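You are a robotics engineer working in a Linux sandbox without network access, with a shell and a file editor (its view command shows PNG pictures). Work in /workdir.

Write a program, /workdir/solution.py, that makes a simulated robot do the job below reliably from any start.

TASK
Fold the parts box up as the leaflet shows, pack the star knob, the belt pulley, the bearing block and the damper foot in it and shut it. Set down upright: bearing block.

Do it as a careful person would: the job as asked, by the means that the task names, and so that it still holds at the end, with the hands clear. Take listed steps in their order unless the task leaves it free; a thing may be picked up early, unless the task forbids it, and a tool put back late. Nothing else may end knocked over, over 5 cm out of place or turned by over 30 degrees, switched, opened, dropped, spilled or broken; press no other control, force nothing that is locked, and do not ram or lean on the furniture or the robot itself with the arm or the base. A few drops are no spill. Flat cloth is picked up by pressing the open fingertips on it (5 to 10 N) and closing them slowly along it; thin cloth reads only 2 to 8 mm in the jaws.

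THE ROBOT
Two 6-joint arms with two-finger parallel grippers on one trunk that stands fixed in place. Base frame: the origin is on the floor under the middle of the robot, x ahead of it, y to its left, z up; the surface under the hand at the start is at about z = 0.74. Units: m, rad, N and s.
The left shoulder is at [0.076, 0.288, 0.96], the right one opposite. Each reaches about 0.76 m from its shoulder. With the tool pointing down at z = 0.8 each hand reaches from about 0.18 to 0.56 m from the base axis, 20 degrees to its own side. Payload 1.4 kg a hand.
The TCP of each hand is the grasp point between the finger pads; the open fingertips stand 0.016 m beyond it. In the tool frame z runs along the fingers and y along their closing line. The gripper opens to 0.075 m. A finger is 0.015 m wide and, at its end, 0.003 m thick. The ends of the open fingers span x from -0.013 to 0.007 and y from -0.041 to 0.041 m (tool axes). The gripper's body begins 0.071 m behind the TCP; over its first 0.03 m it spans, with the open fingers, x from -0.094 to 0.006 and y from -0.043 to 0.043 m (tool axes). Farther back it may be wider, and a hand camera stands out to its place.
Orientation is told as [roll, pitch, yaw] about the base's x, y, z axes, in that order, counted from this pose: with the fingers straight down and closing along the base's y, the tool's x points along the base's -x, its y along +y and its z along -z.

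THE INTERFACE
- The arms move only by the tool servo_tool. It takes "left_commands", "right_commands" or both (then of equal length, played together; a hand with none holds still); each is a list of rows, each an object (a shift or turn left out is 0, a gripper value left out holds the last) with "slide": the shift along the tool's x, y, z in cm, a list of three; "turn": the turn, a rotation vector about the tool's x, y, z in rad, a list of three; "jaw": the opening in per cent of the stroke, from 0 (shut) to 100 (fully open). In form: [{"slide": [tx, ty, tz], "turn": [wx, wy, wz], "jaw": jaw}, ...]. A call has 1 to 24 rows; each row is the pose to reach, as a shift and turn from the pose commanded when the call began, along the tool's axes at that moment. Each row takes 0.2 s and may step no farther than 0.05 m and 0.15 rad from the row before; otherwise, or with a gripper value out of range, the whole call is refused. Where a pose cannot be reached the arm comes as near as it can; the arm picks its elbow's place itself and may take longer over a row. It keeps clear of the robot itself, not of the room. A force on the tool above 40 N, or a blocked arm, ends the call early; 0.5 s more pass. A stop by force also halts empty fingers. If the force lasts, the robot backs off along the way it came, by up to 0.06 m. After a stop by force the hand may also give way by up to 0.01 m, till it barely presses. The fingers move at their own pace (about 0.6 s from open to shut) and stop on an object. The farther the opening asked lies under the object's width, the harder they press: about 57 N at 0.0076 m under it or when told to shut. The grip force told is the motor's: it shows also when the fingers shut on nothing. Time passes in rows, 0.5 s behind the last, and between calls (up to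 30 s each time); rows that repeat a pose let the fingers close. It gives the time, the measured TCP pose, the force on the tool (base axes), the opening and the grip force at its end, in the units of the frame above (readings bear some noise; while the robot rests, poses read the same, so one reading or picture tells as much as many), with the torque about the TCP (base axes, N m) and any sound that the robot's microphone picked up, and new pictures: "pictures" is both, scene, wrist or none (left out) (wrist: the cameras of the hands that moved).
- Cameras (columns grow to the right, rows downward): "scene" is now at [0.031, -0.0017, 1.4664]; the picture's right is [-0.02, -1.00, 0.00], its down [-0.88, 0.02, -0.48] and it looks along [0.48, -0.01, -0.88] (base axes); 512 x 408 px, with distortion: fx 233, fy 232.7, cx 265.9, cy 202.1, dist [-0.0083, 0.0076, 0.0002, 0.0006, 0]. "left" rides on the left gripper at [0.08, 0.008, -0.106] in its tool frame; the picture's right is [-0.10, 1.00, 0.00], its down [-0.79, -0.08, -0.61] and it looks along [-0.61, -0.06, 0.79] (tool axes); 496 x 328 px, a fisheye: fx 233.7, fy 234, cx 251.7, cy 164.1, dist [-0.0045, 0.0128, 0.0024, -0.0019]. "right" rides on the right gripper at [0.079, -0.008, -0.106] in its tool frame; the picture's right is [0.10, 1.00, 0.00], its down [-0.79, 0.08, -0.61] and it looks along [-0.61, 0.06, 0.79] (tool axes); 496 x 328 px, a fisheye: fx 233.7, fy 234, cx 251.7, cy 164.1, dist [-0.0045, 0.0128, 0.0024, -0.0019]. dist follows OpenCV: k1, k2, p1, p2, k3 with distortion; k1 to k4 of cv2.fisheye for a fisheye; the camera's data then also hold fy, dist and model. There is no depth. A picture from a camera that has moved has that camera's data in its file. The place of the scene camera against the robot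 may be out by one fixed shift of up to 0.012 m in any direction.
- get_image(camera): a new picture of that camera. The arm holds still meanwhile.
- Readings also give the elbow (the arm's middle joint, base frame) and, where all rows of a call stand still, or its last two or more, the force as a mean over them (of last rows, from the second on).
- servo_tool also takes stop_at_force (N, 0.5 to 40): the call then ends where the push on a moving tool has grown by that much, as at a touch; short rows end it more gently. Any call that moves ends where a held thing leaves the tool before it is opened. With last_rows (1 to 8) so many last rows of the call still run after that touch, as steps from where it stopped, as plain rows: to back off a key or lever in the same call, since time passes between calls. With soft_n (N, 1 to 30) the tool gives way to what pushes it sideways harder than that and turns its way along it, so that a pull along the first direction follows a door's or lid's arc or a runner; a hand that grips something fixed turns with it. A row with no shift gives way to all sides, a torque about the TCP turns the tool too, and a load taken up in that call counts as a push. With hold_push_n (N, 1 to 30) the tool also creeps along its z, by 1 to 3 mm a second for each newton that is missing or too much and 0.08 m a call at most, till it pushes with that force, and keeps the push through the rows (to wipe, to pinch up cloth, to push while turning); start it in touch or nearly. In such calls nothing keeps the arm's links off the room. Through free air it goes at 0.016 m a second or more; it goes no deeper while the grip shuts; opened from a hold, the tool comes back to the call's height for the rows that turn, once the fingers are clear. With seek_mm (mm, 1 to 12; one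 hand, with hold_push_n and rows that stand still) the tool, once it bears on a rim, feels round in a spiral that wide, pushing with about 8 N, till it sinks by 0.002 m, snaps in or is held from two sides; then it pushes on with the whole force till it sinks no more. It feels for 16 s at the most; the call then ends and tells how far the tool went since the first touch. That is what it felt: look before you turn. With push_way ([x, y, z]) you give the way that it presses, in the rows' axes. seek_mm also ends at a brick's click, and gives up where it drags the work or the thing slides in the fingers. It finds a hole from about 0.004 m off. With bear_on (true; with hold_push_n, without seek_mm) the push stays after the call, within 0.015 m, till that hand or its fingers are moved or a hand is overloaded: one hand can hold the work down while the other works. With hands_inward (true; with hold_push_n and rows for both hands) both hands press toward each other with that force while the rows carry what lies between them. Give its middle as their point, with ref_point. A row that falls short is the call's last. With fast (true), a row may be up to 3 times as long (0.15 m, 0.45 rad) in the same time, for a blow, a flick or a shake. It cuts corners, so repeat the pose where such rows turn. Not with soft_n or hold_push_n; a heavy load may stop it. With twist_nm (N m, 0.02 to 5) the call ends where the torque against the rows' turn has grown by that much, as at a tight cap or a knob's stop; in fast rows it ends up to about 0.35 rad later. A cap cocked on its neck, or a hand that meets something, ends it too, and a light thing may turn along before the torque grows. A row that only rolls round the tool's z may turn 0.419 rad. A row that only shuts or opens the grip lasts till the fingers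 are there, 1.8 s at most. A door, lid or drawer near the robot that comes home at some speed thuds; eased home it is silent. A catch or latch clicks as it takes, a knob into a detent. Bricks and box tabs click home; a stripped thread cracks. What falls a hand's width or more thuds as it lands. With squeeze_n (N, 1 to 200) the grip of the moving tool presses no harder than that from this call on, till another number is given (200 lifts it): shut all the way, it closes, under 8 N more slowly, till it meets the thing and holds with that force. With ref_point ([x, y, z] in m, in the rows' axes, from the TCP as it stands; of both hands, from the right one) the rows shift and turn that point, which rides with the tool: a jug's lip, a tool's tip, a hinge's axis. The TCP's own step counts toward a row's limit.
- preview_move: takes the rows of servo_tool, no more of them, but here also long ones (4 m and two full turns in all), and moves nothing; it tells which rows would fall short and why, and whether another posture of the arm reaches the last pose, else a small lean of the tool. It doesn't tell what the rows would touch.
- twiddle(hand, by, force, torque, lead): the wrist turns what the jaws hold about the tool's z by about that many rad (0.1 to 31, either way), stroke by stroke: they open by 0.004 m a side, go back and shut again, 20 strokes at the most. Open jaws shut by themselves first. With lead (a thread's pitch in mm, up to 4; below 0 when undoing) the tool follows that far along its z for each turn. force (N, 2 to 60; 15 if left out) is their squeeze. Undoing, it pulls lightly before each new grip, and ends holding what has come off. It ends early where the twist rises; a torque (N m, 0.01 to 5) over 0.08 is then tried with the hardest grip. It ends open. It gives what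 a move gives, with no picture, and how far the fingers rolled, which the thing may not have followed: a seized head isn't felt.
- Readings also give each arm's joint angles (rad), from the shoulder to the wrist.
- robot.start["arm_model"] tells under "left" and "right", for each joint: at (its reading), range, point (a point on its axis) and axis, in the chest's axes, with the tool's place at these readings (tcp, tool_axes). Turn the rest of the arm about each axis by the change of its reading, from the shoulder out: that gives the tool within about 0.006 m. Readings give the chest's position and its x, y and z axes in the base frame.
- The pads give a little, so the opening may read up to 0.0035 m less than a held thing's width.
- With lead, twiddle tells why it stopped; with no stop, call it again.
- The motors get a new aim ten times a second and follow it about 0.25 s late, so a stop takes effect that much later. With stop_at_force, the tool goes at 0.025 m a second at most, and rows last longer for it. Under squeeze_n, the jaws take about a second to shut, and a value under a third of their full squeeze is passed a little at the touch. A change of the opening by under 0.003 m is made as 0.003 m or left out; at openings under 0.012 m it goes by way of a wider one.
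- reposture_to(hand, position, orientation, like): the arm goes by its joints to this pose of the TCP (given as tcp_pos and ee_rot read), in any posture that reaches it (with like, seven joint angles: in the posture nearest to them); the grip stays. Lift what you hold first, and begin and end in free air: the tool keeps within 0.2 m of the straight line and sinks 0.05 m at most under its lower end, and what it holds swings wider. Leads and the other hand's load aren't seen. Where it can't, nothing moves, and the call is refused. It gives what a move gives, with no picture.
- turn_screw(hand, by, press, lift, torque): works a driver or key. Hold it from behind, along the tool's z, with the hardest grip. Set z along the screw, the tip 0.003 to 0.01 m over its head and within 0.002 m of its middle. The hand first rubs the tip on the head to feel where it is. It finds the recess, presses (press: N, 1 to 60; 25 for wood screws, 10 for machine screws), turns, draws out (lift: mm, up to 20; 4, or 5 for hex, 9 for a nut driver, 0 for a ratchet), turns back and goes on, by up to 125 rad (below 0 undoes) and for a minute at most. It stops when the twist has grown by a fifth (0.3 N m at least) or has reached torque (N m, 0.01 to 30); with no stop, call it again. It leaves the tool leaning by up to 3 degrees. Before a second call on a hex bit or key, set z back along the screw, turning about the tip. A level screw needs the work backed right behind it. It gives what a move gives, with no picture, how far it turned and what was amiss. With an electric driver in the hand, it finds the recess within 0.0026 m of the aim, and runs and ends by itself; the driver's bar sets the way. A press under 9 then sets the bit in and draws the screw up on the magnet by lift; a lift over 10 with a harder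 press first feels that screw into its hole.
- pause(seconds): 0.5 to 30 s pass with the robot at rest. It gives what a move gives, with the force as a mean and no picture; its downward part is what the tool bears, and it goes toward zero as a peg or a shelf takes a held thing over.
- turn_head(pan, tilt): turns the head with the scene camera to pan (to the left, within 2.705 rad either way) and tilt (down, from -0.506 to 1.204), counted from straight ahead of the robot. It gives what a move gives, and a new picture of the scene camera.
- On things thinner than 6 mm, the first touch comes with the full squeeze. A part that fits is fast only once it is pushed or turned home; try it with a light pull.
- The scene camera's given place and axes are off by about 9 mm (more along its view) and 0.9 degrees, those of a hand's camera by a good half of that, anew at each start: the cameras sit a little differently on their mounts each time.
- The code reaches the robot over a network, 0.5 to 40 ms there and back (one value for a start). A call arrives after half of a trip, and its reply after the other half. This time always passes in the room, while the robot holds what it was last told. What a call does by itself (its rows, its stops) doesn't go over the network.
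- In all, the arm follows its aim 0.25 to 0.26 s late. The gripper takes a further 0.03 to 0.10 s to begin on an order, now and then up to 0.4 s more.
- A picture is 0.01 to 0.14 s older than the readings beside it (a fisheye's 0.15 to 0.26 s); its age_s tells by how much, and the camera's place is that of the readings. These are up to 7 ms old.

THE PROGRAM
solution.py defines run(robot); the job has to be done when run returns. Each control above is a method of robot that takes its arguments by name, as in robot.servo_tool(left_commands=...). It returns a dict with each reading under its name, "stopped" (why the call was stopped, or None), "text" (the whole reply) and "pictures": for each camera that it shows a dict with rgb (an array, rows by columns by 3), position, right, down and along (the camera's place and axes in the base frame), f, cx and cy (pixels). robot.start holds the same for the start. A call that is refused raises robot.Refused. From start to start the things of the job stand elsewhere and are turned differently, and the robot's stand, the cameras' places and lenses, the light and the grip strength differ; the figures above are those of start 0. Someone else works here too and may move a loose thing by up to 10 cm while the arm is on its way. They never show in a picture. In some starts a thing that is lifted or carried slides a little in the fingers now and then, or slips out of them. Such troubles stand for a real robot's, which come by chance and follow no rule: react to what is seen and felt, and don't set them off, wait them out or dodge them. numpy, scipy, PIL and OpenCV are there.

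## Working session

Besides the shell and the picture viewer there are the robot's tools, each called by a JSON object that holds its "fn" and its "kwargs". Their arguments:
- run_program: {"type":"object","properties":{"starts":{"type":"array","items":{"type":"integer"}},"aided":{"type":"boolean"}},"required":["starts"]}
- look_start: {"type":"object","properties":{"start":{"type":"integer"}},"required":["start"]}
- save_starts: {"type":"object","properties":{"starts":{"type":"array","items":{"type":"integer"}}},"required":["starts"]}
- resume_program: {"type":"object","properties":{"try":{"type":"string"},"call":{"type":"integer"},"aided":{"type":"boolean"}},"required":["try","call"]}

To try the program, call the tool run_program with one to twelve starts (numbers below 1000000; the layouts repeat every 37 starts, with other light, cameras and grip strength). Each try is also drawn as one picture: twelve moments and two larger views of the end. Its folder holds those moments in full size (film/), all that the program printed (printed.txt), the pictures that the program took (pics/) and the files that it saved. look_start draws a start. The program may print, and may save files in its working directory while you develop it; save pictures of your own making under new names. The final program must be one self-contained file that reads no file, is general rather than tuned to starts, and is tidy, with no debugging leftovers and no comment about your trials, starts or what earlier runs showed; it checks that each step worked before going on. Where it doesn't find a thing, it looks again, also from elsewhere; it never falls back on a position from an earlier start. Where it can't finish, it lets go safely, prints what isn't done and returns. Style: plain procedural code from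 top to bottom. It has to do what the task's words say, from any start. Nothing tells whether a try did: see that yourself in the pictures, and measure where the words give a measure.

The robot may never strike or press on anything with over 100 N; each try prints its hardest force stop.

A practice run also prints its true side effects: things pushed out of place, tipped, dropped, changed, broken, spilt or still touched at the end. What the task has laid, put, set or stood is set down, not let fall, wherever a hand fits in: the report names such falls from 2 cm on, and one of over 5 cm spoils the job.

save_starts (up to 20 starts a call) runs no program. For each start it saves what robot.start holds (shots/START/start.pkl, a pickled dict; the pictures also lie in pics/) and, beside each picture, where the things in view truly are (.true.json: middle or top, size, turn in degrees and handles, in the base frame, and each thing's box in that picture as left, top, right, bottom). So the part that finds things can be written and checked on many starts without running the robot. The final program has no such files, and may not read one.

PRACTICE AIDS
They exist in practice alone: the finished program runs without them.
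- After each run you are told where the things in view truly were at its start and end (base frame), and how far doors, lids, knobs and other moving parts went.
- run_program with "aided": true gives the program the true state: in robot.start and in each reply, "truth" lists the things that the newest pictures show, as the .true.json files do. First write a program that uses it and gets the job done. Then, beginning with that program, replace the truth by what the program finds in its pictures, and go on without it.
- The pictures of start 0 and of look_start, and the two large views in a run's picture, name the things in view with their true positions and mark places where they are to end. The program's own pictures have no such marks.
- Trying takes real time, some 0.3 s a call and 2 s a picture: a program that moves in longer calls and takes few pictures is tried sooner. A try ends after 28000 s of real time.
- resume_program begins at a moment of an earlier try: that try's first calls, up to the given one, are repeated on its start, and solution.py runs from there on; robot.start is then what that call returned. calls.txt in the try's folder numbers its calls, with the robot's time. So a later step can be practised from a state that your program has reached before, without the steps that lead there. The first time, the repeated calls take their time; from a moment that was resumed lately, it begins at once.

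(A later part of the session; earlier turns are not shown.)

```bash
cd /workdir; for r in runs/118_start* runs/112_start*; do echo "== $r"; grep -E "stand_lid:2[56]|wings_in:(8|10|12|13) " $r/trace.txt | sed 's/  */ /g' | cut -c1-170 | head -6; done
```

```text
== runs/118_start100
369 stand_lid:25 R[75,35,138] e2,2,-4 F-2,5,0 g60 RBE90 LBE90 LID19 box d0,-3,1 t1 
370 stand_lid:26 R[75,9,143] e2,2,-5 F-2,2,3 g60 LID29 box d0,-3,0 
373 wings_in:8 L[-77,26,121] e2,-1,1 F0,2,-0 g49 R[73,1,138] e2,-1,-5 F-2,4,1 g63 LID35 box d0,-3,-0 
375 wings_in:10 L[-68,13,112] e4,0,1 F1,-1,1 g33 R[64,-8,135] e-1,-1,-1 F-1,1,-1 g58 BW88 LID27 RW66 box d-10,-49,3 
376 wings_in:12 L[-69,-9,80] e11,8,10 F-1,0,9 g35 R[64,-36,96] e-2,4,3 F2,2,3 g58 RBE92 BW91 LID44 RW64 box d-10,-49,3 
377 wings_in:13 L[-75,-10,76] e-3,1,-1 F0,2,-1 g43 R[70,-39,85] e3,0,-4 F2,-2,1 g60 RBE88 LBE88 BW64 LID24 RW61 box d-24,-126,-16 t4 
== runs/118_start104
347 stand_lid:25 R[75,35,138] e1,2,-2 F-3,4,-1 g60 RBE90 LID19 box d1,-3,1 t1 
348 stand_lid:26 R[75,9,144] e1,0,-0 F-2,1,2 g60 LBE90 LID22 FL74 RW65 box d1,-3,1 
351 wings_in:8 L[-77,26,122] e2,-1,1 F0,3,0 g49 R[74,1,139] e3,-2,1 F-2,4,2 g63 LID28 LW62 box d-1,-3,1 
353 wings_in:10 L[-68,13,112] e0,3,-1 F-3,-1,3 g33 R[64,-8,135] e2,-2,-1 F3,-1,-1 g58 LID34 FL65 LW100 RW97 
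354 wings_in:12 L[-69,-9,80] e1,2,-1 F-3,3,2 g33 R[64,-36,96] e3,-1,1 F2,2,-2 g58 LID60 RW94 
355 wings_in:13 L[-75,-10,76] e2,3,1 F-1,3,0 g43 R[70,-39,85] e1,1,2 F2,-2,0 g59 LID62 LW88 RW87 box d-1,-2,1 
== runs/118_start107
349 stand_lid:25 R[75,35,138] e1,1,-2 F-1,5,0 g60 RBE90 LID22 box d-2,2,1 t1 
350 stand_lid:26 R[75,9,144] e1,-1,-1 F-3,3,1 g60 LBE90 LID23 FL74 box d-2,2,1 
353 wings_in:8 L[-77,26,122] e-2,-2,0 F-1,0,2 g49 R[73,1,138] e2,-3,-2 F-2,2,2 g63 LID29 LW65 box d-5,2,1 
355 wings_in:10 L[-68,13,112] e2,3,0 F-1,3,2 g35 R[64,-8,135] e0,-1,-3 F2,0,2 g58 LID33 FL65 LW112 RW93 box d-2,0,2 
356 wings_in:12 L[-69,-9,80] e2,21,27 F-1,-1,0 g34 R[64,-36,96] e0,21,28 F1,0,-1 g58 LID38 box d-2,0,2 STOP stopped in row 2 (left hand): the held thing left the tool; th
357 wings_in:12 L[-69,-9,80] e3,1,1 F-1,1,2 g34 R[64,-36,96] e-1,-1,-0 F2,3,-1 g58 LID58 box d-4,-1,2 
== runs/118_start109
378 stand_lid:25 R[75,35,138] e1,-1,-3 F-2,5,-0 g60 RBE90 LID23 box d-2,2,2 t2 
379 stand_lid:26 R[75,9,144] e2,-1,-3 F-1,3,2 g60 LID25 FL72 box d-2,2,2 
382 wings_in:8 L[-77,26,122] e1,-1,-0 F-1,-1,1 g49 R[73,1,139] e3,-4,-3 F1,3,3 g60 LID32 box d-5,3,2 
384 wings_in:10 L[-68,13,112] e0,3,1 F-2,4,2 g33 R[64,-8,135] e2,-2,-5 F2,0,1 g58 LID34 FL65 LW97 RW100 box d2,4,4 
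385 wings_in:12 L[-69,-9,80] e3,3,2 F-1,1,3 g34 R[64,-36,96] e1,-2,-3 F3,1,-1 g58 LID57 RW104 box d2,3,4 
386 wings_in:13 L[-75,-10,76] e2,4,3 F0,-2,0 g43 R[70,-39,85] e2,-1,-2 F1,-1,-0 g60 LID61 LW88 RW88 box d1,2,3 
== runs/118_start123
347 stand_lid:25 R[75,35,138] e1,-1,-0 F-1,4,0 g60 RBE90 LID22 t1 
348 stand_lid:26 R[75,9,144] e1,-2,-1 F-1,3,3 g60 LBE90 FL76 
351 wings_in:8 L[-77,26,121] e0,0,1 F0,0,2 g49 R[73,1,138] e1,-4,-1 F-1,3,2 g60 LID29 LW64 box d-3,1,1 
353 wings_in:10 L[-68,13,112] e-1,2,0 F-2,3,1 g33 R[64,-8,135] e1,-1,-4 F3,0,2 g58 LID35 FL66 LW102 RW96 box d1,2,1 
354 wings_in:12 L[-69,-9,80] e1,2,0 F-2,1,3 g34 R[64,-36,96] e1,0,-2 F3,0,-2 g58 LID59 
355 wings_in:13 L[-75,-10,76] e2,3,1 F-3,1,1 g42 R[70,-39,85] e2,1,0 F0,-1,0 g58 LID63 LW88 RW87 box d0,1,2 
== runs/118_start99
365 stand_lid:25 R[75,35,138] e0,2,-1 F-1,5,-0 g60 RBE90 LID20 RW63 box d0,2,1 t1 
366 stand_lid:26 R[75,9,144] e0,1,-1 F-1,3,4 g60 LBE90 LID24 FL72 box d0,2,1 
369 wings_in:8 L[-77,26,121] e0,-1,-2 F-1,-3,-0 g49 R[73,1,138] e1,1,0 F-1,3,1 g63 LID29 FL69 LW65 box d-3,3,2 
371 wings_in:10 L[-68,13,112] e-1,3,1 F-3,0,2 g34 R[64,-8,135] e1,2,-3 F2,0,1 g58 LID34 FL65 LW101 RW95 box d0,3,3 
372 wings_in:12 L[-69,-9,80] e1,1,-1 F-1,1,2 g34 R[64,-36,96] e1,2,-2 F3,1,0 g58 LID59 RW98 box d0,2,3 
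373 wings_in:13 L[-75,-10,76] e2,3,4 F0,-1,1 g42 R[70,-39,85] e-1,1,2 F-1,1,1 g59 LW87 RW87 box d-1,3,3 
== runs/112_start82
352 stand_lid:25 R[75,35,138] e1,-2,-1 F-1,5,-0 g60 LID37 
353 stand_lid:26 R[75,10,145] e2,-2,-3 F-2,4,1 g60 LID42 FL64 RW64 
356 wings_in:8 L[-77,26,121] e-1,2,-1 F0,-1,3 g49 R[73,1,138] e4,-3,-3 F-1,0,0 g60 LID47 
358 wings_in:10 L[-68,13,112] e0,-1,0 F-2,2,1 g34 R[64,-8,135] e1,-1,-6 F1,1,1 g58 BW79 LID51 FL56 LW98 RW98 box d2,-1,3 
359 wings_in:12 L[-69,-9,80] e2,-3,1 F-1,0,3 g34 R[64,-36,96] e1,-1,-3 F2,1,0 g58 LID64 RW101 box d2,0,3 
360 wings_in:13 L[-75,-10,76] e3,-2,2 F0,1,1 g42 R[70,-39,85] e1,-1,-1 F0,0,1 g59 LW88 RW87 box d0,0,3 
== runs/112_start85
347 stand_lid:25 R[75,35,138] e1,-3,-1 F-3,5,-0 g60 RBE90 LID25 box d-2,-1,0 
348 stand_lid:26 R[75,10,145] e3,-3,-3 F-3,3,2 g60 LBE89 LID31 FL69 box d-2,-1,0 
351 wings_in:8 L[-77,26,121] e-1,0,-0 F0,3,-0 g49 R[73,1,138] e3,-5,-3 F0,3,3 g63 LID36 LW64 box d-3,0,1 
353 wings_in:10 L[-68,13,112] e0,0,-1 F-3,1,3 g34 R[64,-8,135] e3,-3,-5 F2,1,-0 g57 BW91 LID38 FL60 LW98 RW96 box d1,3,2 
354 wings_in:12 L[-69,-9,80] e2,1,-1 F-3,-1,3 g34 R[64,-36,96] e3,-3,-3 F5,-2,-0 g57 LID61 box d1,2,2 
355 wings_in:13 L[-75,-10,76] e3,2,1 F-1,2,1 g42 R[70,-39,85] e3,-2,-2 F0,-1,1 g59 LID64 LW88 RW88 box d0,2,2 
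== runs/112_start86
== runs/112_start91
384 stand_lid:25 R[75,35,138] e-1,1,-2 F0,2,-2 g60 RBE90 LID21 t1 
385 stand_lid:26 R[75,10,144] e1,-1,-2 F0,3,2 g60 LBE90 LID25 FL71 RW65 
388 wings_in:8 L[-77,26,122] e1,-1,-1 F-1,-3,-0 g49 R[73,1,139] e1,-3,-2 F-1,2,2 g63 LID31 box d-2,2,1 
390 wings_in:10 L[-68,13,112] e-2,4,0 F-2,0,0 g34 R[64,-8,135] e1,-1,-5 F3,0,1 g57 LID36 FL63 LW100 RW97 box d1,4,2 
391 wings_in:12 L[-69,-9,80] e0,3,1 F-2,0,2 g34 R[64,-36,96] e1,-1,-2 F3,0,0 g57 LID59 box d0,4,2 
392 wings_in:13 L[-75,-10,76] e1,4,3 F0,0,1 g42 R[70,-39,85] e0,0,-0 F1,-2,0 g60 LID62 LW88 RW88 box d-1,3,2 
== runs/112_start92
337 stand_lid:25 R[75,35,138] e2,1,-3 F-1,5,1 g60 RBE90 LID21 box d-1,2,2 t2 
338 stand_lid:26 R[75,9,144] e0,0,-2 F-1,2,3 g60 LID24 FL72 box d-1,2,2 
341 wings_in:8 L[-77,26,121] e-1,1,1 F0,2,0 g49 R[73,1,138] e2,-4,-3 F-1,2,3 g60 LID31 box d-3,3,2 
343 wings_in:10 L[-68,13,112] e0,2,0 F-2,3,0 g34 R[64,-8,135] e1,-1,-6 F1,0,1 g58 LID36 FL63 LW98 RW98 box d1,4,3 
344 wings_in:12 L[-69,-9,80] e2,2,1 F-2,0,5 g34 R[64,-36,96] e1,-1,-4 F3,0,1 g58 LID59 LW96 RW100 box d1,3,3 
345 wings_in:13 L[-75,-10,76] e3,2,2 F-1,2,1 g42 R[70,-39,85] e1,-1,-2 F1,-2,0 g60 LID62 LW87 RW87 box d-1,2,4 
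== runs/112_start96
```

```bash
cd /workdir; cat src/54_see.py
```

```text
# ---------------------------------------------------------------- seeing the folded box
# The brightness across each mark is foretold by casting rays at the panels, and compared with the picture's.

def make_slabs():
    """The panels as convex bodies: their names, and per face its normal, its offset and whether it is a cut edge."""
    slabs = []
    for name, (_, _, _, outline) in PANELS.items():
        hinges = [(vec(*p[1]), vec(*p[2])) for child, p in PANELS.items() if p[0] and name in (child, p[0])]
        for part in ([0, 1, 10, 11], [2, 3, 4, 5], [6, 7, 8, 9]) if name == 'inner' else [slice(None)]:
            corners, faces = np.array(outline, float)[part], [(0, 0, 1, 3, 0), (0, 0, -1, 0, 0)]
            for a, b in zip(corners, np.roll(corners, -1, 0)):
                n = unit(b - a)[::-1] * [1, -1]
                faces.append((*n, 0, n @ a, not any(abs((a - h) @ w) + abs((b - h) @ w) < 0.1 for h, w in hinges)))
            slabs.append((name, (faces + faces[:2])[:8]))
    return [name for name, _ in slabs], np.array([faces for _, faces in slabs], np.float32)


SLABS = make_slabs()
ACROSS = np.arange(-16, 17) / 2
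WINDOW = np.exp(-ACROSS ** 2 / 18) / np.exp(-ACROSS ** 2 / 18).sum()
NEARBY = grid(np.arange(-14, 15, 2), np.arange(-14, 15, 2), np.arange(-4, 5) * 1.25)
FAR_ROUND = grid(np.arange(-90, 91, 30), np.arange(-90, 91, 30), np.arange(-30, 31, 10))


def shade(rays, eye, placed):
    """Depth and log brightness along rays: faces are darker the more they turn from the ceiling, and near other faces."""
    names, faces = SLABS
    normals = (faces[..., :3] @ np.array([placed[name][0].T for name in names])).astype(np.float32)
    ahead = (faces[..., 3:4] + normals @ np.array([placed[name][1] - eye for name in names])[..., None]).astype(np.float32)
    rays, each = rays.astype(np.float32), np.arange(len(rays))
    rate = normals @ rays.T + np.float32(1e-9)
    far = ahead / rate
    enter = far * (rate < 0)
    depth = enter.max(1)
    depth[depth > np.where(rate < 0, np.inf, far).min(1)] = np.inf
    slab = depth.argmin(0)
    face, card = enter[slab, :, each].argmax(1), depth[slab, each] < np.inf
    facing = np.where(card[:, None], normals[slab, face], UP)
    depth = np.where(card, depth[slab, each], eye[2] / np.maximum(-rays[:, 2], 0.05))
    probe = (rays * depth[:, None] + facing * 42).astype(np.float32)
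    near = np.clip(1 - np.minimum((normals @ probe.T - ahead).max(1).min(0), probe[:, 2] + eye[2]) / 42, 0, 1)
    lit = np.where(card, 0.62 * facing[:, 2] - 0.42, 0.06)
    return depth, lit - 0.42 * near ** 2.3 * np.maximum(lit + 0.9, 0.2) - 0.6 * card * faces[slab, face, 4]


def compare(pic, cam, folds, reach, panels=PANELS):
    """For the visible marks: numbers, picture points, normals, weights, and how well they fit at each half pixel of shift."""
    placed, ids = frames(folds), np.nonzero(np.isin(MARKS[0], list(panels)))[0]
    ends = mark_places(folds, ids, vec(-0.9, 0, 0.9))
    uv = project(pic, cam, ends)
    keep = (sample(pic['free'], uv, cv2.INTER_NEAREST).min(1) > 0) & (norm(uv[:, 2] - uv[:, 0]) > 3)
    ids, ends, centre, along = ids[keep], ends[keep], uv[keep, 1], (uv[keep, 2] - uv[keep, 0]) / 2
    if not len(ids):
        return ids, centre, centre, np.zeros(0), np.zeros((0, 4 * reach + 1))
    sight = ends[:, 1] - cam[0]
    across = unit(np.cross(sight, ends[:, 2] - ends[:, 0])) * norm(sight)[:, None] / pic['f']
    rays = unit(sight[:, None] + across[:, None] * ACROSS[:, None])
    depth, model = [a.reshape(len(ids), -1) for a in shade(rays.reshape(-1, 3), cam[0], placed)]
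    inside = [placed[name][0][:, 2] @ way < 0 for name, way in zip(MARKS[0][ids], sight)]
    groove = np.select([MARKS[1][ids] == 'slot', MARKS[1][ids] != 'edge'], [0.4, 0.1]) * inside
    model = gaussian_filter1d(model - groove[:, None] * np.exp(-(ACROSS / 1.8) ** 2), 2, axis=1, order=1, mode='nearest') * 2
    step, shifts = project(pic, cam, ends[:, 1] + across) - centre, np.arange(-16 - 2 * reach, 17 + 2 * reach) / 2
    points = centre[:, None, None] + step[:, None, None] * shifts[:, None, None] + along[:, None, None] * np.linspace(-1, 1, 9)[:, None]
    seen = gaussian_filter1d(sample(pic['light'], points).mean(2), 1.2, axis=1, order=1, mode='nearest') * 2
    seen, free = [sliding_window_view(a, len(ACROSS), 1) for a in (seen, sample(pic['free'], points, cv2.INTER_NEAREST).min(2))]
    foretold, found, clear = (model ** 2 @ WINDOW)[:, None] + 1e-6, seen ** 2 @ WINDOW + 1e-5, free @ WINDOW > 0.93
    alike = (seen * model[:, None]) @ WINDOW / np.sqrt(np.sqrt(foretold * found) * (foretold + found) / 2)
    keep = (depth[:, 12:21].max(1) > norm(sight) - 7) & clear.any(1)
    weight = foretold[:, 0] / (foretold[:, 0] + 0.012 ** 2) / np.maximum(np.exp(-norm(centre[:, None] - centre) ** 2 / 50) @ keep, 1)
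    normal = unit(along[:, ::-1] * [-1, 1])
    return [a[keep] for a in (ids, centre, normal / (normal * step).sum(1)[:, None], weight, (alike - 0.4) * weight[:, None] * clear)]


def camera_at(view, place, error=np.zeros(6)):
    """A hand's camera in the frame of the box at this place."""
    position, R = expected_camera(view, S['cal'][view['hand']], place)
    return position + error[:3], turn(np.radians(error[3:])) @ R


def shifts_of(view, marks, folds, place, error, loose=()):
    """By how many pixels the marks shift across per unit of the box's place, of the camera's error and of the loose folds."""
    ids, uv, normal = marks[:3]
    points, cam = mark_places(folds, ids), camera_at(view, place, error)
    moved = [(camera_at(view, place + step[:3], error + step[3:]), points) for step in np.eye(9) * 0.1]
    moved += [(cam, mark_places({**folds, name: folds.get(name, 0) + 0.1}, ids)) for name in loose]
    return np.stack([((project(view['pic'], *m) - uv) * normal).sum(1) * 10 for m in moved], 1)


def vote_place(views, folds, place, panels):
    """The place near this one that the marks speak for most, after their worth."""
    votes = -0.002 * norm(NEARBY * [1, 1, 2]) ** 2
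    for view in views:
        marks = compare(view['pic'], camera_at(view, place), folds, 16, panels)
        columns = np.clip(32.5 + 2 * shifts_of(view, marks, folds, place, np.zeros(6))[:, :3] @ NEARBY.T, 0, 64).astype(int)
        votes = votes + np.take_along_axis(maximum_filter1d(marks[4], 5, axis=1), columns, 1).sum(0)
    return votes.max(), place + NEARBY[votes.argmax()]


def refine(views, fit, loose, reaches, panels=PANELS):
    """Fit the box's place, the loose folds and a small error of each camera to the marks."""
    x, first = np.r_[fit['place'], [fit['folds'].get(name, 0) for name in loose], np.ravel(fit['errors'])], 3 + len(loose)
    usual, spread = np.r_[x[:first], np.zeros(6 * len(views))], np.r_[20, 20, 8, [5] * len(loose), [1, 1, 1, 0.22, 0.22, 0.22] * len(views)]
    for reach in (*reaches, 1):
        place, folds, errors = x[:3], {**fit['folds'], **dict(zip(loose, x[3:]))}, x[first:].reshape(-1, 6)
        found = [compare(view['pic'], camera_at(view, place, error), folds, reach, panels) for view, error in zip(views, errors)]
        weight, table = [np.concatenate([marks[i] for marks in found]) for i in (3, 4)]
        if reach == 1:
            break
        J = np.vstack([shifts_of(view, marks, folds, place, errors[i], loose) @ np.eye(len(x))[np.r_[0:3, first + 6 * i:first + 6 * i + 6, 3:first]]
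                       for i, (view, marks) in enumerate(zip(views, found))])
        j = np.clip((table * np.exp(-np.linspace(-0.7, 0.7, 4 * reach + 1) ** 2)).argmax(1), 1, 4 * reach - 1)
        a, b, c = [table[np.arange(len(j)), j + k] for k in (-1, 0, 1)]
        shift = (j - 2 * reach + np.clip((a - c) / np.minimum(2 * (a - 2 * b + c), -1e-6), -1, 1)) / 2
        sure, step = np.clip(b / 0.4, 0, 1) * np.clip((2 * b - a - c) / 0.015, 0, 1), 0 * x
        for _ in range(5):
            w = sure / (max(0.7, reach / 3.5) ** 2 + (shift - J @ step) ** 2 / 2)
            step = np.linalg.solve(J.T @ (J * w[:, None]) + np.diag(spread ** -2), J.T @ (w * shift) + (usual - x) / spread ** 2)
        x = x + step
    worth = table.max(1).sum()
    return {'place': place, 'folds': folds, 'errors': errors, 'worth': worth, 'share': worth / (0.6 * weight.sum() + 3)}


def carried_by(name):
    return [name] + [n for child, p in PANELS.items() if p[0] == name for n in carried_by(child)]


def settings(name):
    """The ways in which a fold, and those that go with it, may stand."""
    if name == 'rim':
        return [{'front': a, 'rim': b * k, 'inner': b * (1 - k)} for a in range(0, 96, 5) for b in range(0, 181, 15) for k in (0.25, 0.5)]
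    if name == 'back':
        return [{'back': a, 'lid': b} for a in (0, 10, 20, 30, 42, 54, 66, 78, 90) for b in range(0, 94 if a > 70 else 45, 3)]
    return [{name: a} for a in range(-60 if 'ear' in name else 0, 125 if 'ear' in name else 101, 3)]


def scan(views, fit, name):
    """Try all settings of a fold: first by the marks of its own panels, then the best ones by all marks."""
    cams, choices = [camera_at(view, fit['place'], error) for view, error in zip(views, fit['errors'])], settings(name)
    present = {key: fit['folds'].get(key, 0) for key in choices[0]}

    def worth(choice, panels):
        change = min(max(abs(choice[key] - present[key]) for key in present) / 15, 1)
        return sum(compare(view['pic'], cam, {**fit['folds'], **choice}, 2, panels)[4].max(1).sum() for view, cam in zip(views, cams)) - change

    best = []
    for choice in sorted(choices, key=lambda choice: -worth(choice, carried_by(next(iter(present))))):
        if len(best) < 8 and all(max(abs(choice[key] - other[key]) for key in present) > 5 for other in best):
            best.append(choice)
    return {**fit, 'folds': {**fit['folds'], **max([present] + best, key=lambda choice: worth(choice, PANELS))}}


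def match_box(views, doubtful, folds, shifts):
    """Find the box in the views, near its last place or its shifts, and measure the folds; the doubtful ones may stand anyhow."""
    fits = []
    known = set(PANELS) - {n for name in doubtful for key in settings(name)[0] for n in carried_by(key)} if len(shifts) > 1 else PANELS
    for _, place in sorted((vote_place(views, folds, S['places'][-1] + shift, known) for shift in shifts), key=lambda vote: -vote[0])[:3]:
        fit = refine(views, {'place': place, 'folds': folds, 'errors': np.zeros((len(views), 6))}, (), (4,), known)
        for name in doubtful:
            fit = scan(views, fit, name)
        raised = {n for name in PANELS if name in doubtful or abs(fit['folds'].get(name, 0)) > 4 for n in carried_by(name)}
        fits += [refine(views, fit, sorted(raised - S['fast']), reaches) for reaches in ((5, 3, 2, 2), (2, 2), ())]
    return max(fits, key=lambda fit: fit['worth'])


def recognise(views, doubtful):
    """Match the box as the last step should have left it; failing that, as it was before, and then farther off."""
    fits = []
    for shifts, enough in (([0], 0.33), (FAR_ROUND, 0)):
        for folds in (S['folds'], {**S['measured'], **{name: S['folds'][name] for name in S['fast']}}):
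            fits.append(match_box(views, doubtful, folds, shifts))
            if fits[-1]['share'] > 0.45:
                break
        best = max(fits, key=lambda fit: fit['worth'])
        if best['share'] > enough:
            break
    return best


def mask_fingers(view):
    for finger in (-1, 1):
        uv = project(view['pic'], mounted(view['mount'], S['cal'][view['hand']]), finger_points(view['gap'], [finger]))
        hull = cv2.convexHull(np.round(uv).astype(np.int32))
        cv2.fillConvexPoly(view['pic']['free'], hull, 0)
        cv2.polylines(view['pic']['free'], [hull], True, 0, 3)
    return view
```

```bash
cd /workdir; cat src/30_calib.py src/40_survey.py src/57_blank.py
```

```text
# ---------------------------------------------------------------- calibration
# Per arm: six joint offsets (degrees), the shift of its foot, and the shift and turn of its camera.

CAL_SPREAD = vec(1.0, 1.5, 1.5, 3, 2.5, 2.5, 3, 2, 1, 8, 4, 12, 0.4, 0.4, 0.4)


def box_frame(box):
    return vec(box[0], box[1], TABLE), rz(box[2])


def mounted(mount, cal):
    return mount[0] + cal[9:12], turn(np.radians(cal[12:15])) @ mount[1]


def expected_camera(view, cal, box):
    """The place of a hand's camera in the box frame."""
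    (p, R), (m, M), (c, B) = true_pose(view['hand'], view['q'], cal), mounted(view['mount'], cal), box_frame(box)
    return B.T @ (p + R @ m - c), B.T @ R @ M


def view_of(hand, pic):
    (p, R), (c, C) = read_pose(hand), camera_of(pic)
    return {'hand': hand, 'pic': pic, 'q': joints_for(hand, p, R)[0], 'mount': (R.T @ (c - p), R.T @ C), 'gap': gap(hand)}


def tip_points(opening):
    return np.array([[TIP[0], s * (opening / 2 + TIP[1]), TIP[2]] for s in (-1, 1)])


TIP = (6.0, 2.6, 16.0)


def note_fingertips(view):
    """Find the two open fingertips in a hand's picture; they tell where its camera sits."""
    pic, found = view['pic'], []
    for u, v in project(pic, view['mount'], tip_points(view['gap'])):
        x0, y0 = int(u) - 32, int(v) - 30
        patch = cv2.resize(pic['rgb'][y0:y0 + 70, x0:x0 + 64, 0].astype(np.float32), None, fx=4, fy=4, interpolation=cv2.INTER_CUBIC)
        dark, bright = np.percentile(patch, [2, 70])
        labels = cv2.connectedComponents((patch < (dark + bright) / 2).astype(np.uint8))[1]
        lowest = labels[-1][labels[-1] > 0]
        if bright < 2 * dark or not len(lowest):
            return
        rows, columns = np.nonzero(labels == np.bincount(lowest).argmax())
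        end = (rows > rows.min() + 4) & (rows < rows.min() + 16)
        if rows.min() < 8 or not 20 < end.sum() < 350 or np.ptp(columns[end]) > 40:
            return
        found.append([x0 + (columns[end].mean() + 0.5) / 4 - 0.5, y0 + (rows.min() + 0.5) / 4 - 0.5])
    S['tips'][view['hand']].append((view, np.array(found)))


def view_misses(view, cal, box):
    """How far a fitted camera lies from the expected one, in units of what it may."""
    (p, R), fit = expected_camera(view, cal, box), view['fit']
    D = R @ fit['cam'][1].T
    shift = p + D @ (fit['pivot'] - fit['cam'][0]) - fit['pivot']
    return view['weight'] @ np.r_[shift, np.degrees(cv2.Rodrigues(D)[0].ravel())]


def keep_view(view):
    """File a fitted view under the box's present place."""
    cov = view['fit']['cov'] + np.diag(vec(0.8, 0.8, 0.6, 0.25, 0.25, 0.25) ** 2)
    view['weight'], view['place'] = np.linalg.inv(np.linalg.cholesky(cov)), len(S['places']) - 1
    S['views'].append(view)


def calibrate():
    """Fit both arms' errors and the box's places to all views and fingertips."""
    def unpack(x):
        return {'left': x[:15], 'right': x[15:30]}, x[30:].reshape(-1, 3)

    def terms():
        own = {'left': np.arange(15), 'right': np.arange(15, 30)}
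        for view in S['views']:
            yield np.r_[own[view['hand']], 30 + 3 * view['place'] + np.arange(3)], lambda y, v=view: view_misses(v, y[:15], y[15:])
        for hand in SIDE:
            for view, uv in S['tips'][hand][-8:]:
                yield own[hand], lambda y, v=view, uv=uv: (project(v['pic'], mounted(v['mount'], y), tip_points(v['gap'])) - uv).ravel() / 1.2

    x = np.r_[S['cal']['left'], S['cal']['right'], np.ravel(S['places'])]
    centre = np.r_[np.zeros(30), x[30:]]
    spread = np.r_[CAL_SPREAD, CAL_SPREAD, [30, 30, 10] * len(S['places'])]
    for rounds in range(6):
        H, g = np.diag(spread ** -2.0), (x - centre) / spread ** 2
        for ids, misses in terms():
            e = misses(x[ids])
            J = np.stack([(misses(x[ids] + step) - e) / 0.01 for step in np.eye(len(ids)) * 0.01], 1)
            w = 1 / (1 + (e @ e) / len(e) / (4 if rounds > 1 else 100))
            H[np.ix_(ids, ids)] += w * J.T @ J
            g[ids] += w * J.T @ e
        change = np.linalg.solve(H, g)
        x = x - change
        if rounds > 1 and abs(change).max() < 0.1:
            break
    S['cal'], places = unpack(x)
    S['places'] = list(places)


# ---------------------------------------------------------------- the table from above

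CELL = 3.0
MAP_X, MAP_Y = np.meshgrid(np.arange(120, 860, CELL), np.arange(-420, 660, CELL), indexing='ij')


def outline_points(step):
    """Points along the outlines of all panels of the flat blank."""
    sides = [(a, b) for _, _, _, o in PANELS.values() for a, b in zip(np.array(o), np.roll(o, -1, 0))]
    return np.vstack([np.linspace(a, b, int(norm(b - a) / step) + 1, endpoint=False) for a, b in sides])


def colours(rgb):
    """Redness, yellowness and brightness, all as logarithms."""
    r, g, b = np.moveaxis(np.log(rgb.astype(np.float32) + 3), -1, 0)
    return r - g, g - b, (r + g + b) / 3


def disc(size):
    return cv2.getStructuringElement(cv2.MORPH_ELLIPSE, (size, size))


def table_map(pic):
    """The scene picture laid onto the table: its colours, and where they are those of wood or card."""
    top = sample(cv2.GaussianBlur(pic['rgb'].astype(np.float32), (0, 0), 0.6),
                 project(pic, camera_of(pic), np.stack([MAP_X, MAP_Y, 0 * MAP_X + TABLE], -1)))
    red, yellow, light = colours(top)
    middle = (abs(MAP_X - 520) < 170) & (abs(MAP_Y - 100) < 150)
    red, yellow, light = [c - np.median(c[middle]) for c in (red, yellow, light)]
    wood = (abs(red) < 0.11) & (abs(yellow) < 0.2) & (light > -0.6)
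    return red, yellow, light, cv2.morphologyEx(wood.astype(np.uint8), cv2.MORPH_OPEN, disc(3))


def find_table_edge(light):
    """The x of the table's near edge, or of where the robot's plate hides it."""
    profile = np.median(light[:, (MAP_Y[0] > -200) & (MAP_Y[0] < 450)], axis=1)
    rise = profile[3:] - profile[:-3]
    steep = np.nonzero((rise > 0.2) & (MAP_X[3:, 0] < 400))[0]
    return MAP_X[steep[-1] + 1, 0] if len(steep) else 190.0


def find_blank(red, yellow, light, wood):
    """Match the flat blank's outline (card is yellower than wood) and creases. Gives its place and the match's lead."""
    inner = cv2.erode(wood, disc(5)).astype(np.float32)
    tint = (yellow - 1.5 * red) * inner
    tint = np.clip(tint - cv2.GaussianBlur(tint, (0, 0), 25) / (cv2.GaussianBlur(inner, (0, 0), 25) + 1e-3), -0.05, 0.05) * inner
    soft = cv2.GaussianBlur(light, (0, 0), 0.8)
    layers = np.dstack([tint, soft, inner])
    cell = lambda points: np.round((np.array(points)[..., 1::-1] + [195, 159]) / CELL * 16).astype(np.int32)
    shape, lines = np.zeros((107, 170), np.float32), np.zeros((2, 107, 170), np.float32)
    for _, _, _, outline in PANELS.values():
        cv2.fillPoly(shape, [cell(outline)], 1, shift=4)
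    for _, kind, middle, way, half in zip(*MARKS):
        if kind in ('crease', 'slot'):
            cv2.line(lines[int(abs(way[1]) > 0.5)], *[tuple(cell(middle + way * half * s).tolist()) for s in (1, -1)], 1, 1, shift=4)
    rim = cv2.GaussianBlur(shape, (0, 0), 1) - cv2.GaussianBlur(shape, (0, 0), 6)
    lines = [cv2.GaussianBlur(t, (0, 0), 0.9) for t in lines]
    X, Y = np.meshgrid(np.arange(-480, 480, CELL), np.arange(-510, 630, CELL), indexing='ij')
    found = []
    for yaw in np.arange(-180, 180, 2.5):
        spots = np.stack([X, Y], -1) @ rz(yaw)[:2, :2].T + [400, 170]
        t, s, ok = cv2.split(sample(layers, (spots - [MAP_X[0, 0], MAP_Y[0, 0]])[..., ::-1] / CELL))
        ridges = [cv2.blur(cv2.Sobel(s, cv2.CV_32F, 2 - 2 * i, 2 * i) * (ok > 0.99), (1 + 6 * i, 7 - 6 * i)) for i in (0, 1)]
        score = cv2.matchTemplate(t, rim, cv2.TM_CCORR)
        score += 0.5 * sum(cv2.matchTemplate(np.clip(r, -0.06, 0.06), line, cv2.TM_CCORR) for r, line in zip(ridges, lines))
        i, j = np.unravel_index(score.argmax(), score.shape)
        found.append((score.max(), vec(*spots[i + 53, j + 65], yaw)))
    score, place = max(found, key=lambda f: f[0])
    return place, score / max(s for s, p in found if abs(wrap(p[2] - place[2])) > 20)


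def distance_from(mask):
    """Signed distance (mm) from a region of the map."""
    return (cv2.distanceTransform(1 - mask, cv2.DIST_L2, 5) - cv2.distanceTransform(mask, cv2.DIST_L2, 5)) * CELL


def note_things(wood, shift):
    """File the distances from all things on the table and from the tall stand, and how far left the things on the right come."""
    things = cv2.morphologyEx(((wood == 0) & (MAP_X > S['edge'] + 12)).astype(np.uint8), cv2.MORPH_OPEN, disc(5))
    things = cv2.morphologyEx(things, cv2.MORPH_CLOSE, disc(9))
    things = cv2.warpAffine(things, np.c_[np.eye(2), shift[1::-1] / CELL], things.shape[::-1], borderMode=cv2.BORDER_REPLICATE)
    count, labels, sizes, _ = cv2.connectedComponentsWithStats(things)
    S['taken'], stand = -150.0, things * ((MAP_X > 420) & (MAP_Y > 150))
    for i in range(1, count):
        own = labels == i
        near = own & (MAP_X < 680)
        if sizes[i, cv2.CC_STAT_AREA] < 120:
            things[own] = stand[own] = 0
        elif near.any() and np.median(MAP_Y[near]) < S['places'][-1][1] - 80:
            S['taken'] = max(S['taken'], MAP_Y[near].max())
    S['clear'], S['stand'] = distance_from(things), distance_from(stand)


def plan_path(start, goal):
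    """Places on the way of the flat blank from start to goal that keep it on the table and clear of other things."""
    turned = wrap(goal[2] - start[2])
    yaws = start[2] + turned * np.linspace(0, 1, int(max(abs(turned) / 8, norm(goal[:2] - start[:2]) / 25, 2)) + 1)
    cells = grid(np.arange(250, 511, 10.0), np.arange(0, 351, 10.0))
    outline, apart = outline_points(30), norm(cells[:, None] - cells) ** 2
    cost, steps = norm(cells - start[:2]) ** 2, []
    for yaw in yaws[1:-1]:
        clear = on_map(S['clear'], cells[:, None] + outline @ rz(yaw)[:2, :2].T).min(1) - 15
        cost = cost + 20 * np.minimum(clear, 0) ** 2 + 20 * np.minimum(cells[:, 0] - S['edge'] - 70, 0) ** 2
        steps.append((cost[:, None] + apart).argmin(0))
        cost = (cost[:, None] + apart).min(0)
    path, cell = [goal], norm(cells - goal[:2]).argmin()
    for yaw, step in zip(yaws[-2:0:-1], steps[::-1]):
        cell = step[cell]
        path.insert(0, vec(*cells[cell], yaw))
    path[-1] = vec(*goal[:2], yaws[-1])
    return [start] + path


# ---------------------------------------------------------------- the flat blank
# Views for calibration, told for the right hand: point looked at, tilt to the front, tilt outward, turn, distance.
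VIEWS = (((0, 20), 0, 22, 90, 245), ((20, 70), 25, 10, 90, 225), ((50, -40), 15, 28, 45, 215), ((20, 0), 0, 42, 90, 235),
         ((20, -50), 0, 28, 170, 215), ((30, 130), 22, 40, 70, 235), ((60, -20), -10, 5, 90, 205), ((0, 40), 12, -8, 125, 215))


def survey():
    """With the arms out of the way, find the blank, the table's edge and the things around in the head camera's picture."""
    park(*SIDE)
    best = None
    for pan, tilt in ((0.2, 1.05), (0.4, 1.15), (0.05, 0.95)):
        layers = table_map(call('turn_head', pan=pan, tilt=tilt)['pictures']['scene'])
        place, lead = find_blank(*layers)
        if best is None or lead > best[0]:
            best = lead, place, layers, (pan, tilt)
        if lead > 1.25:
            break
    _, place, layers, S['gaze'] = best
    S['places'].append(place.copy())
    S['edge'] = find_table_edge(layers[2])
    note_things(layers[3], np.zeros(2))
    return place, layers[3]


def toward_shoulder(hand, point, by):
    """A turn in the base frame that tilts the hand toward its own shoulder."""
    return turn(np.cross(UP, unit((SHOULDER[hand] - point) * [1, 1, 0])) * np.radians(by))


def view_pose(hand, number):
    (x, y), tilt, out, yaw, distance = VIEWS[number]
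    s, (c, B) = -SIDE[hand], here()
    R = rz(-90) @ sided(s, rx(tilt) @ ry(out) @ rz(yaw))
    return easiest(hand, [watching((s * x, y, 0), B.T @ toward_shoulder(hand, c, by) @ R, distance) for by in (0, 8, 16, 24, -8, -16)], lambda p: [p])


def snap(*hands):
    """Pictures of the hands' cameras, taken at rest."""
    move(**{hand: [STAY, STAY] for hand in hands}, pictures='wrist')
    return [view_of(hand, prepare(S['reply']['pictures'][hand])) for hand in hands]


def sight_blank(hand, number):
    """Take one view of the flat blank and add it to the calibration. Tells whether the blank was recognised."""
    p = view_pose(hand, number)
    if room(hand, [p]) < 0.16 or p[0][2] < TABLE + 55:
        return False
    try:
        travel(100, **{hand: p})
    except Halted:
        let_go()
        return False
    view, = snap(hand)
    note_fingertips(view)
    cam = expected_camera(view, S['cal'][hand], S['places'][-1])
    sure = sum(v['hand'] == hand for v in S['views']) >= 3 and S['views'][-1]['place'] == len(S['places']) - 1
    fit = view['fit'] = fit_view(view['pic'], cam, {}, 6, (5, 1)) if sure else {'count': 0, 'share': 0}
    if fit['count'] < 25 or fit['share'] < 0.65:
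        fit = view['fit'] = fit_view(view['pic'], shift_search(view['pic'], cam, {}, 60), {}, 10, (20, 4))
        if fit['count'] < 25 or fit['share'] < 0.55:
            return False
        if sure and norm(fit['cam'][0] - cam[0]) > 20:
            S['places'].append(S['places'][-1].copy())
    keep_view(view)
    calibrate()
    return True


def study_blank(hand, wanted):
    """Have one hand look at the blank until it has the wanted number of good views."""
    park(OTHER[hand])
    good = 0
    for number in range(len(VIEWS)):
        good += sight_blank(hand, number)
        if good == wanted or number - good > 2:
            break
    return good


def locate_blank():
    """Find the blank and learn both arms' errors roughly."""
    for _ in range(3):
        S['views'].clear()
        place, wood = survey()
        if study_blank('left', 3) >= 2 and study_blank('right', 3) >= 2:
            shift = np.clip(S['places'][-1] - place, -30, 30)
            note_things(wood, shift)
            S['edge'], S['gaze shift'] = S['edge'] + shift[0], vec(*shift[:2], 0)
            return
    raise Trouble('the blank was not found')


def pressing_turn(hand, point):
    """A turn of the hand for pressing on a point of the table, and the room that it leaves the arm."""
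    def poses(R):
        return [(point + UP * z - R[:, 2] * 16, R) for z in (0, 60)]

    turns = [toward_shoulder(hand, point, by) @ rx(-SIDE[hand] * out) @ DOWN for by, out in ((0, 24), (0, 33), (12, 24), (10, 33), (24, 16), (36, 8))]
    R = easiest(hand, turns, poses)
    return R, room(hand, poses(R))


def pressing(hand, points):
    """Poses for shut fingertips that come down on the first point, draw what lies there along the others, and rise."""
    def press(i, up, F):
        R = blend(first, last, i / end)
        at = R @ corner(R @ DOWN)
        return points[i] + up * UP - at, R, 0, np.r_[F, np.cross(at, F)]

    first, last, end, down = pressing_turn(hand, points[0])[0], pressing_turn(hand, points[-1])[0], len(points) - 1, -9 * UP
    pushes = [5.5 * (b - a) / max(norm(b - a), 5) + down for a, b in zip(points, points[1:])]
    points = [*points[:-1], points[-1] + (pushes[-1] - down) * 0.6]
    return [press(0, 12, 0 * UP), press(0, 0, 0 * UP), press(0, 0, down), press(0, 0, pushes[0]), *[press(i + 1, 0, F) for i, F in enumerate(pushes)],
            press(end, 0, down), press(end, 0, 0 * UP), press(end, 60, 0 * UP)]


def drag_blank(path):
    """Press on two small panels of the blank (on large ones the fingers slip) and draw it along the places of a path, as far as they reach."""
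    spots = [vec(x * s, y, 3) for x, y in ((108, -96), (108, 93), (98, 192), (118, 0)) for s in (1, -1)]
    tracks = [np.array([c + B @ at for c, B in map(box_frame, path)]) for at in spots]
    rooms = {hand: np.array([[pressing_turn(hand, p)[1] * (p[0] > S['edge'] + 20) for p in track] for track in tracks]) for hand in SIDE}

    def reach(pair):
        apart, least = tracks[pair[0]] - tracks[pair[1]], np.minimum(rooms['left'][pair[0]], rooms['right'][pair[1]])
        ample, tight = [int(np.cumprod((least > need) & (apart[:, 1] > 110) & (norm(apart) > 180)).sum()) for need in (0.17, 0.08)]
        return (ample if ample > 1 else min(tight, 3)), ample > 1, apart[:, 1].mean()

    pair = max([(a, b) for a in range(8) for b in range(8)], key=lambda pair: (reach(pair)[0] * (1 if max(pair) < 6 else 0.5), reach(pair)))
    count = reach(pair)[0]
    if count < 2:
        raise Trouble('the blank cannot be reached with both hands')
    ways = {hand: pressing(hand, tracks[i][:count]) for hand, i in zip(('left', 'right'), pair)}
    travel(70, **{hand: way[0] for hand, way in ways.items()})
    move(**ways, step=12)
    S['places'].append(path[count - 1])


def flat_place():
    """The work place for the flat blank, shifted a little where something stands in the way."""
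    shifts = [vec(x, y, yaw) for x in (0, 10) for y in (0, 10) for yaw in (0, -3, -6)]
    clear = [on_map(S['clear'], (c + np.insert(outline_points(30), 2, 0, 1) @ B.T)[None]).min() for c, B in map(box_frame, work_place('flat') + shifts)]
    return work_place('flat') + shifts[np.argmax(np.minimum(clear, 10) - np.abs(shifts) @ [0.2, 0.2, 1])]


def place_blank():
    """Draw the blank to where both hands can work on it, and calibrate the arms there."""
    for _ in range(7):
        goal = flat_place()
        if norm(S['places'][-1][:2] - goal[:2]) < 10 and abs(wrap(S['places'][-1][2] - goal[2])) < 4:
            break
        try:
            drag_blank(plan_path(S['places'][-1], goal))
        except Halted:
            let_go()
            locate_blank()
        if not study_blank('left', 2):
            locate_blank()
    rough = len(S['views'])
    if study_blank('right', 8) < 5 or study_blank('left', 8) < 5:
        raise Trouble('the arms could not be calibrated on the blank')
    del S['views'][:rough]
    calibrate()
```

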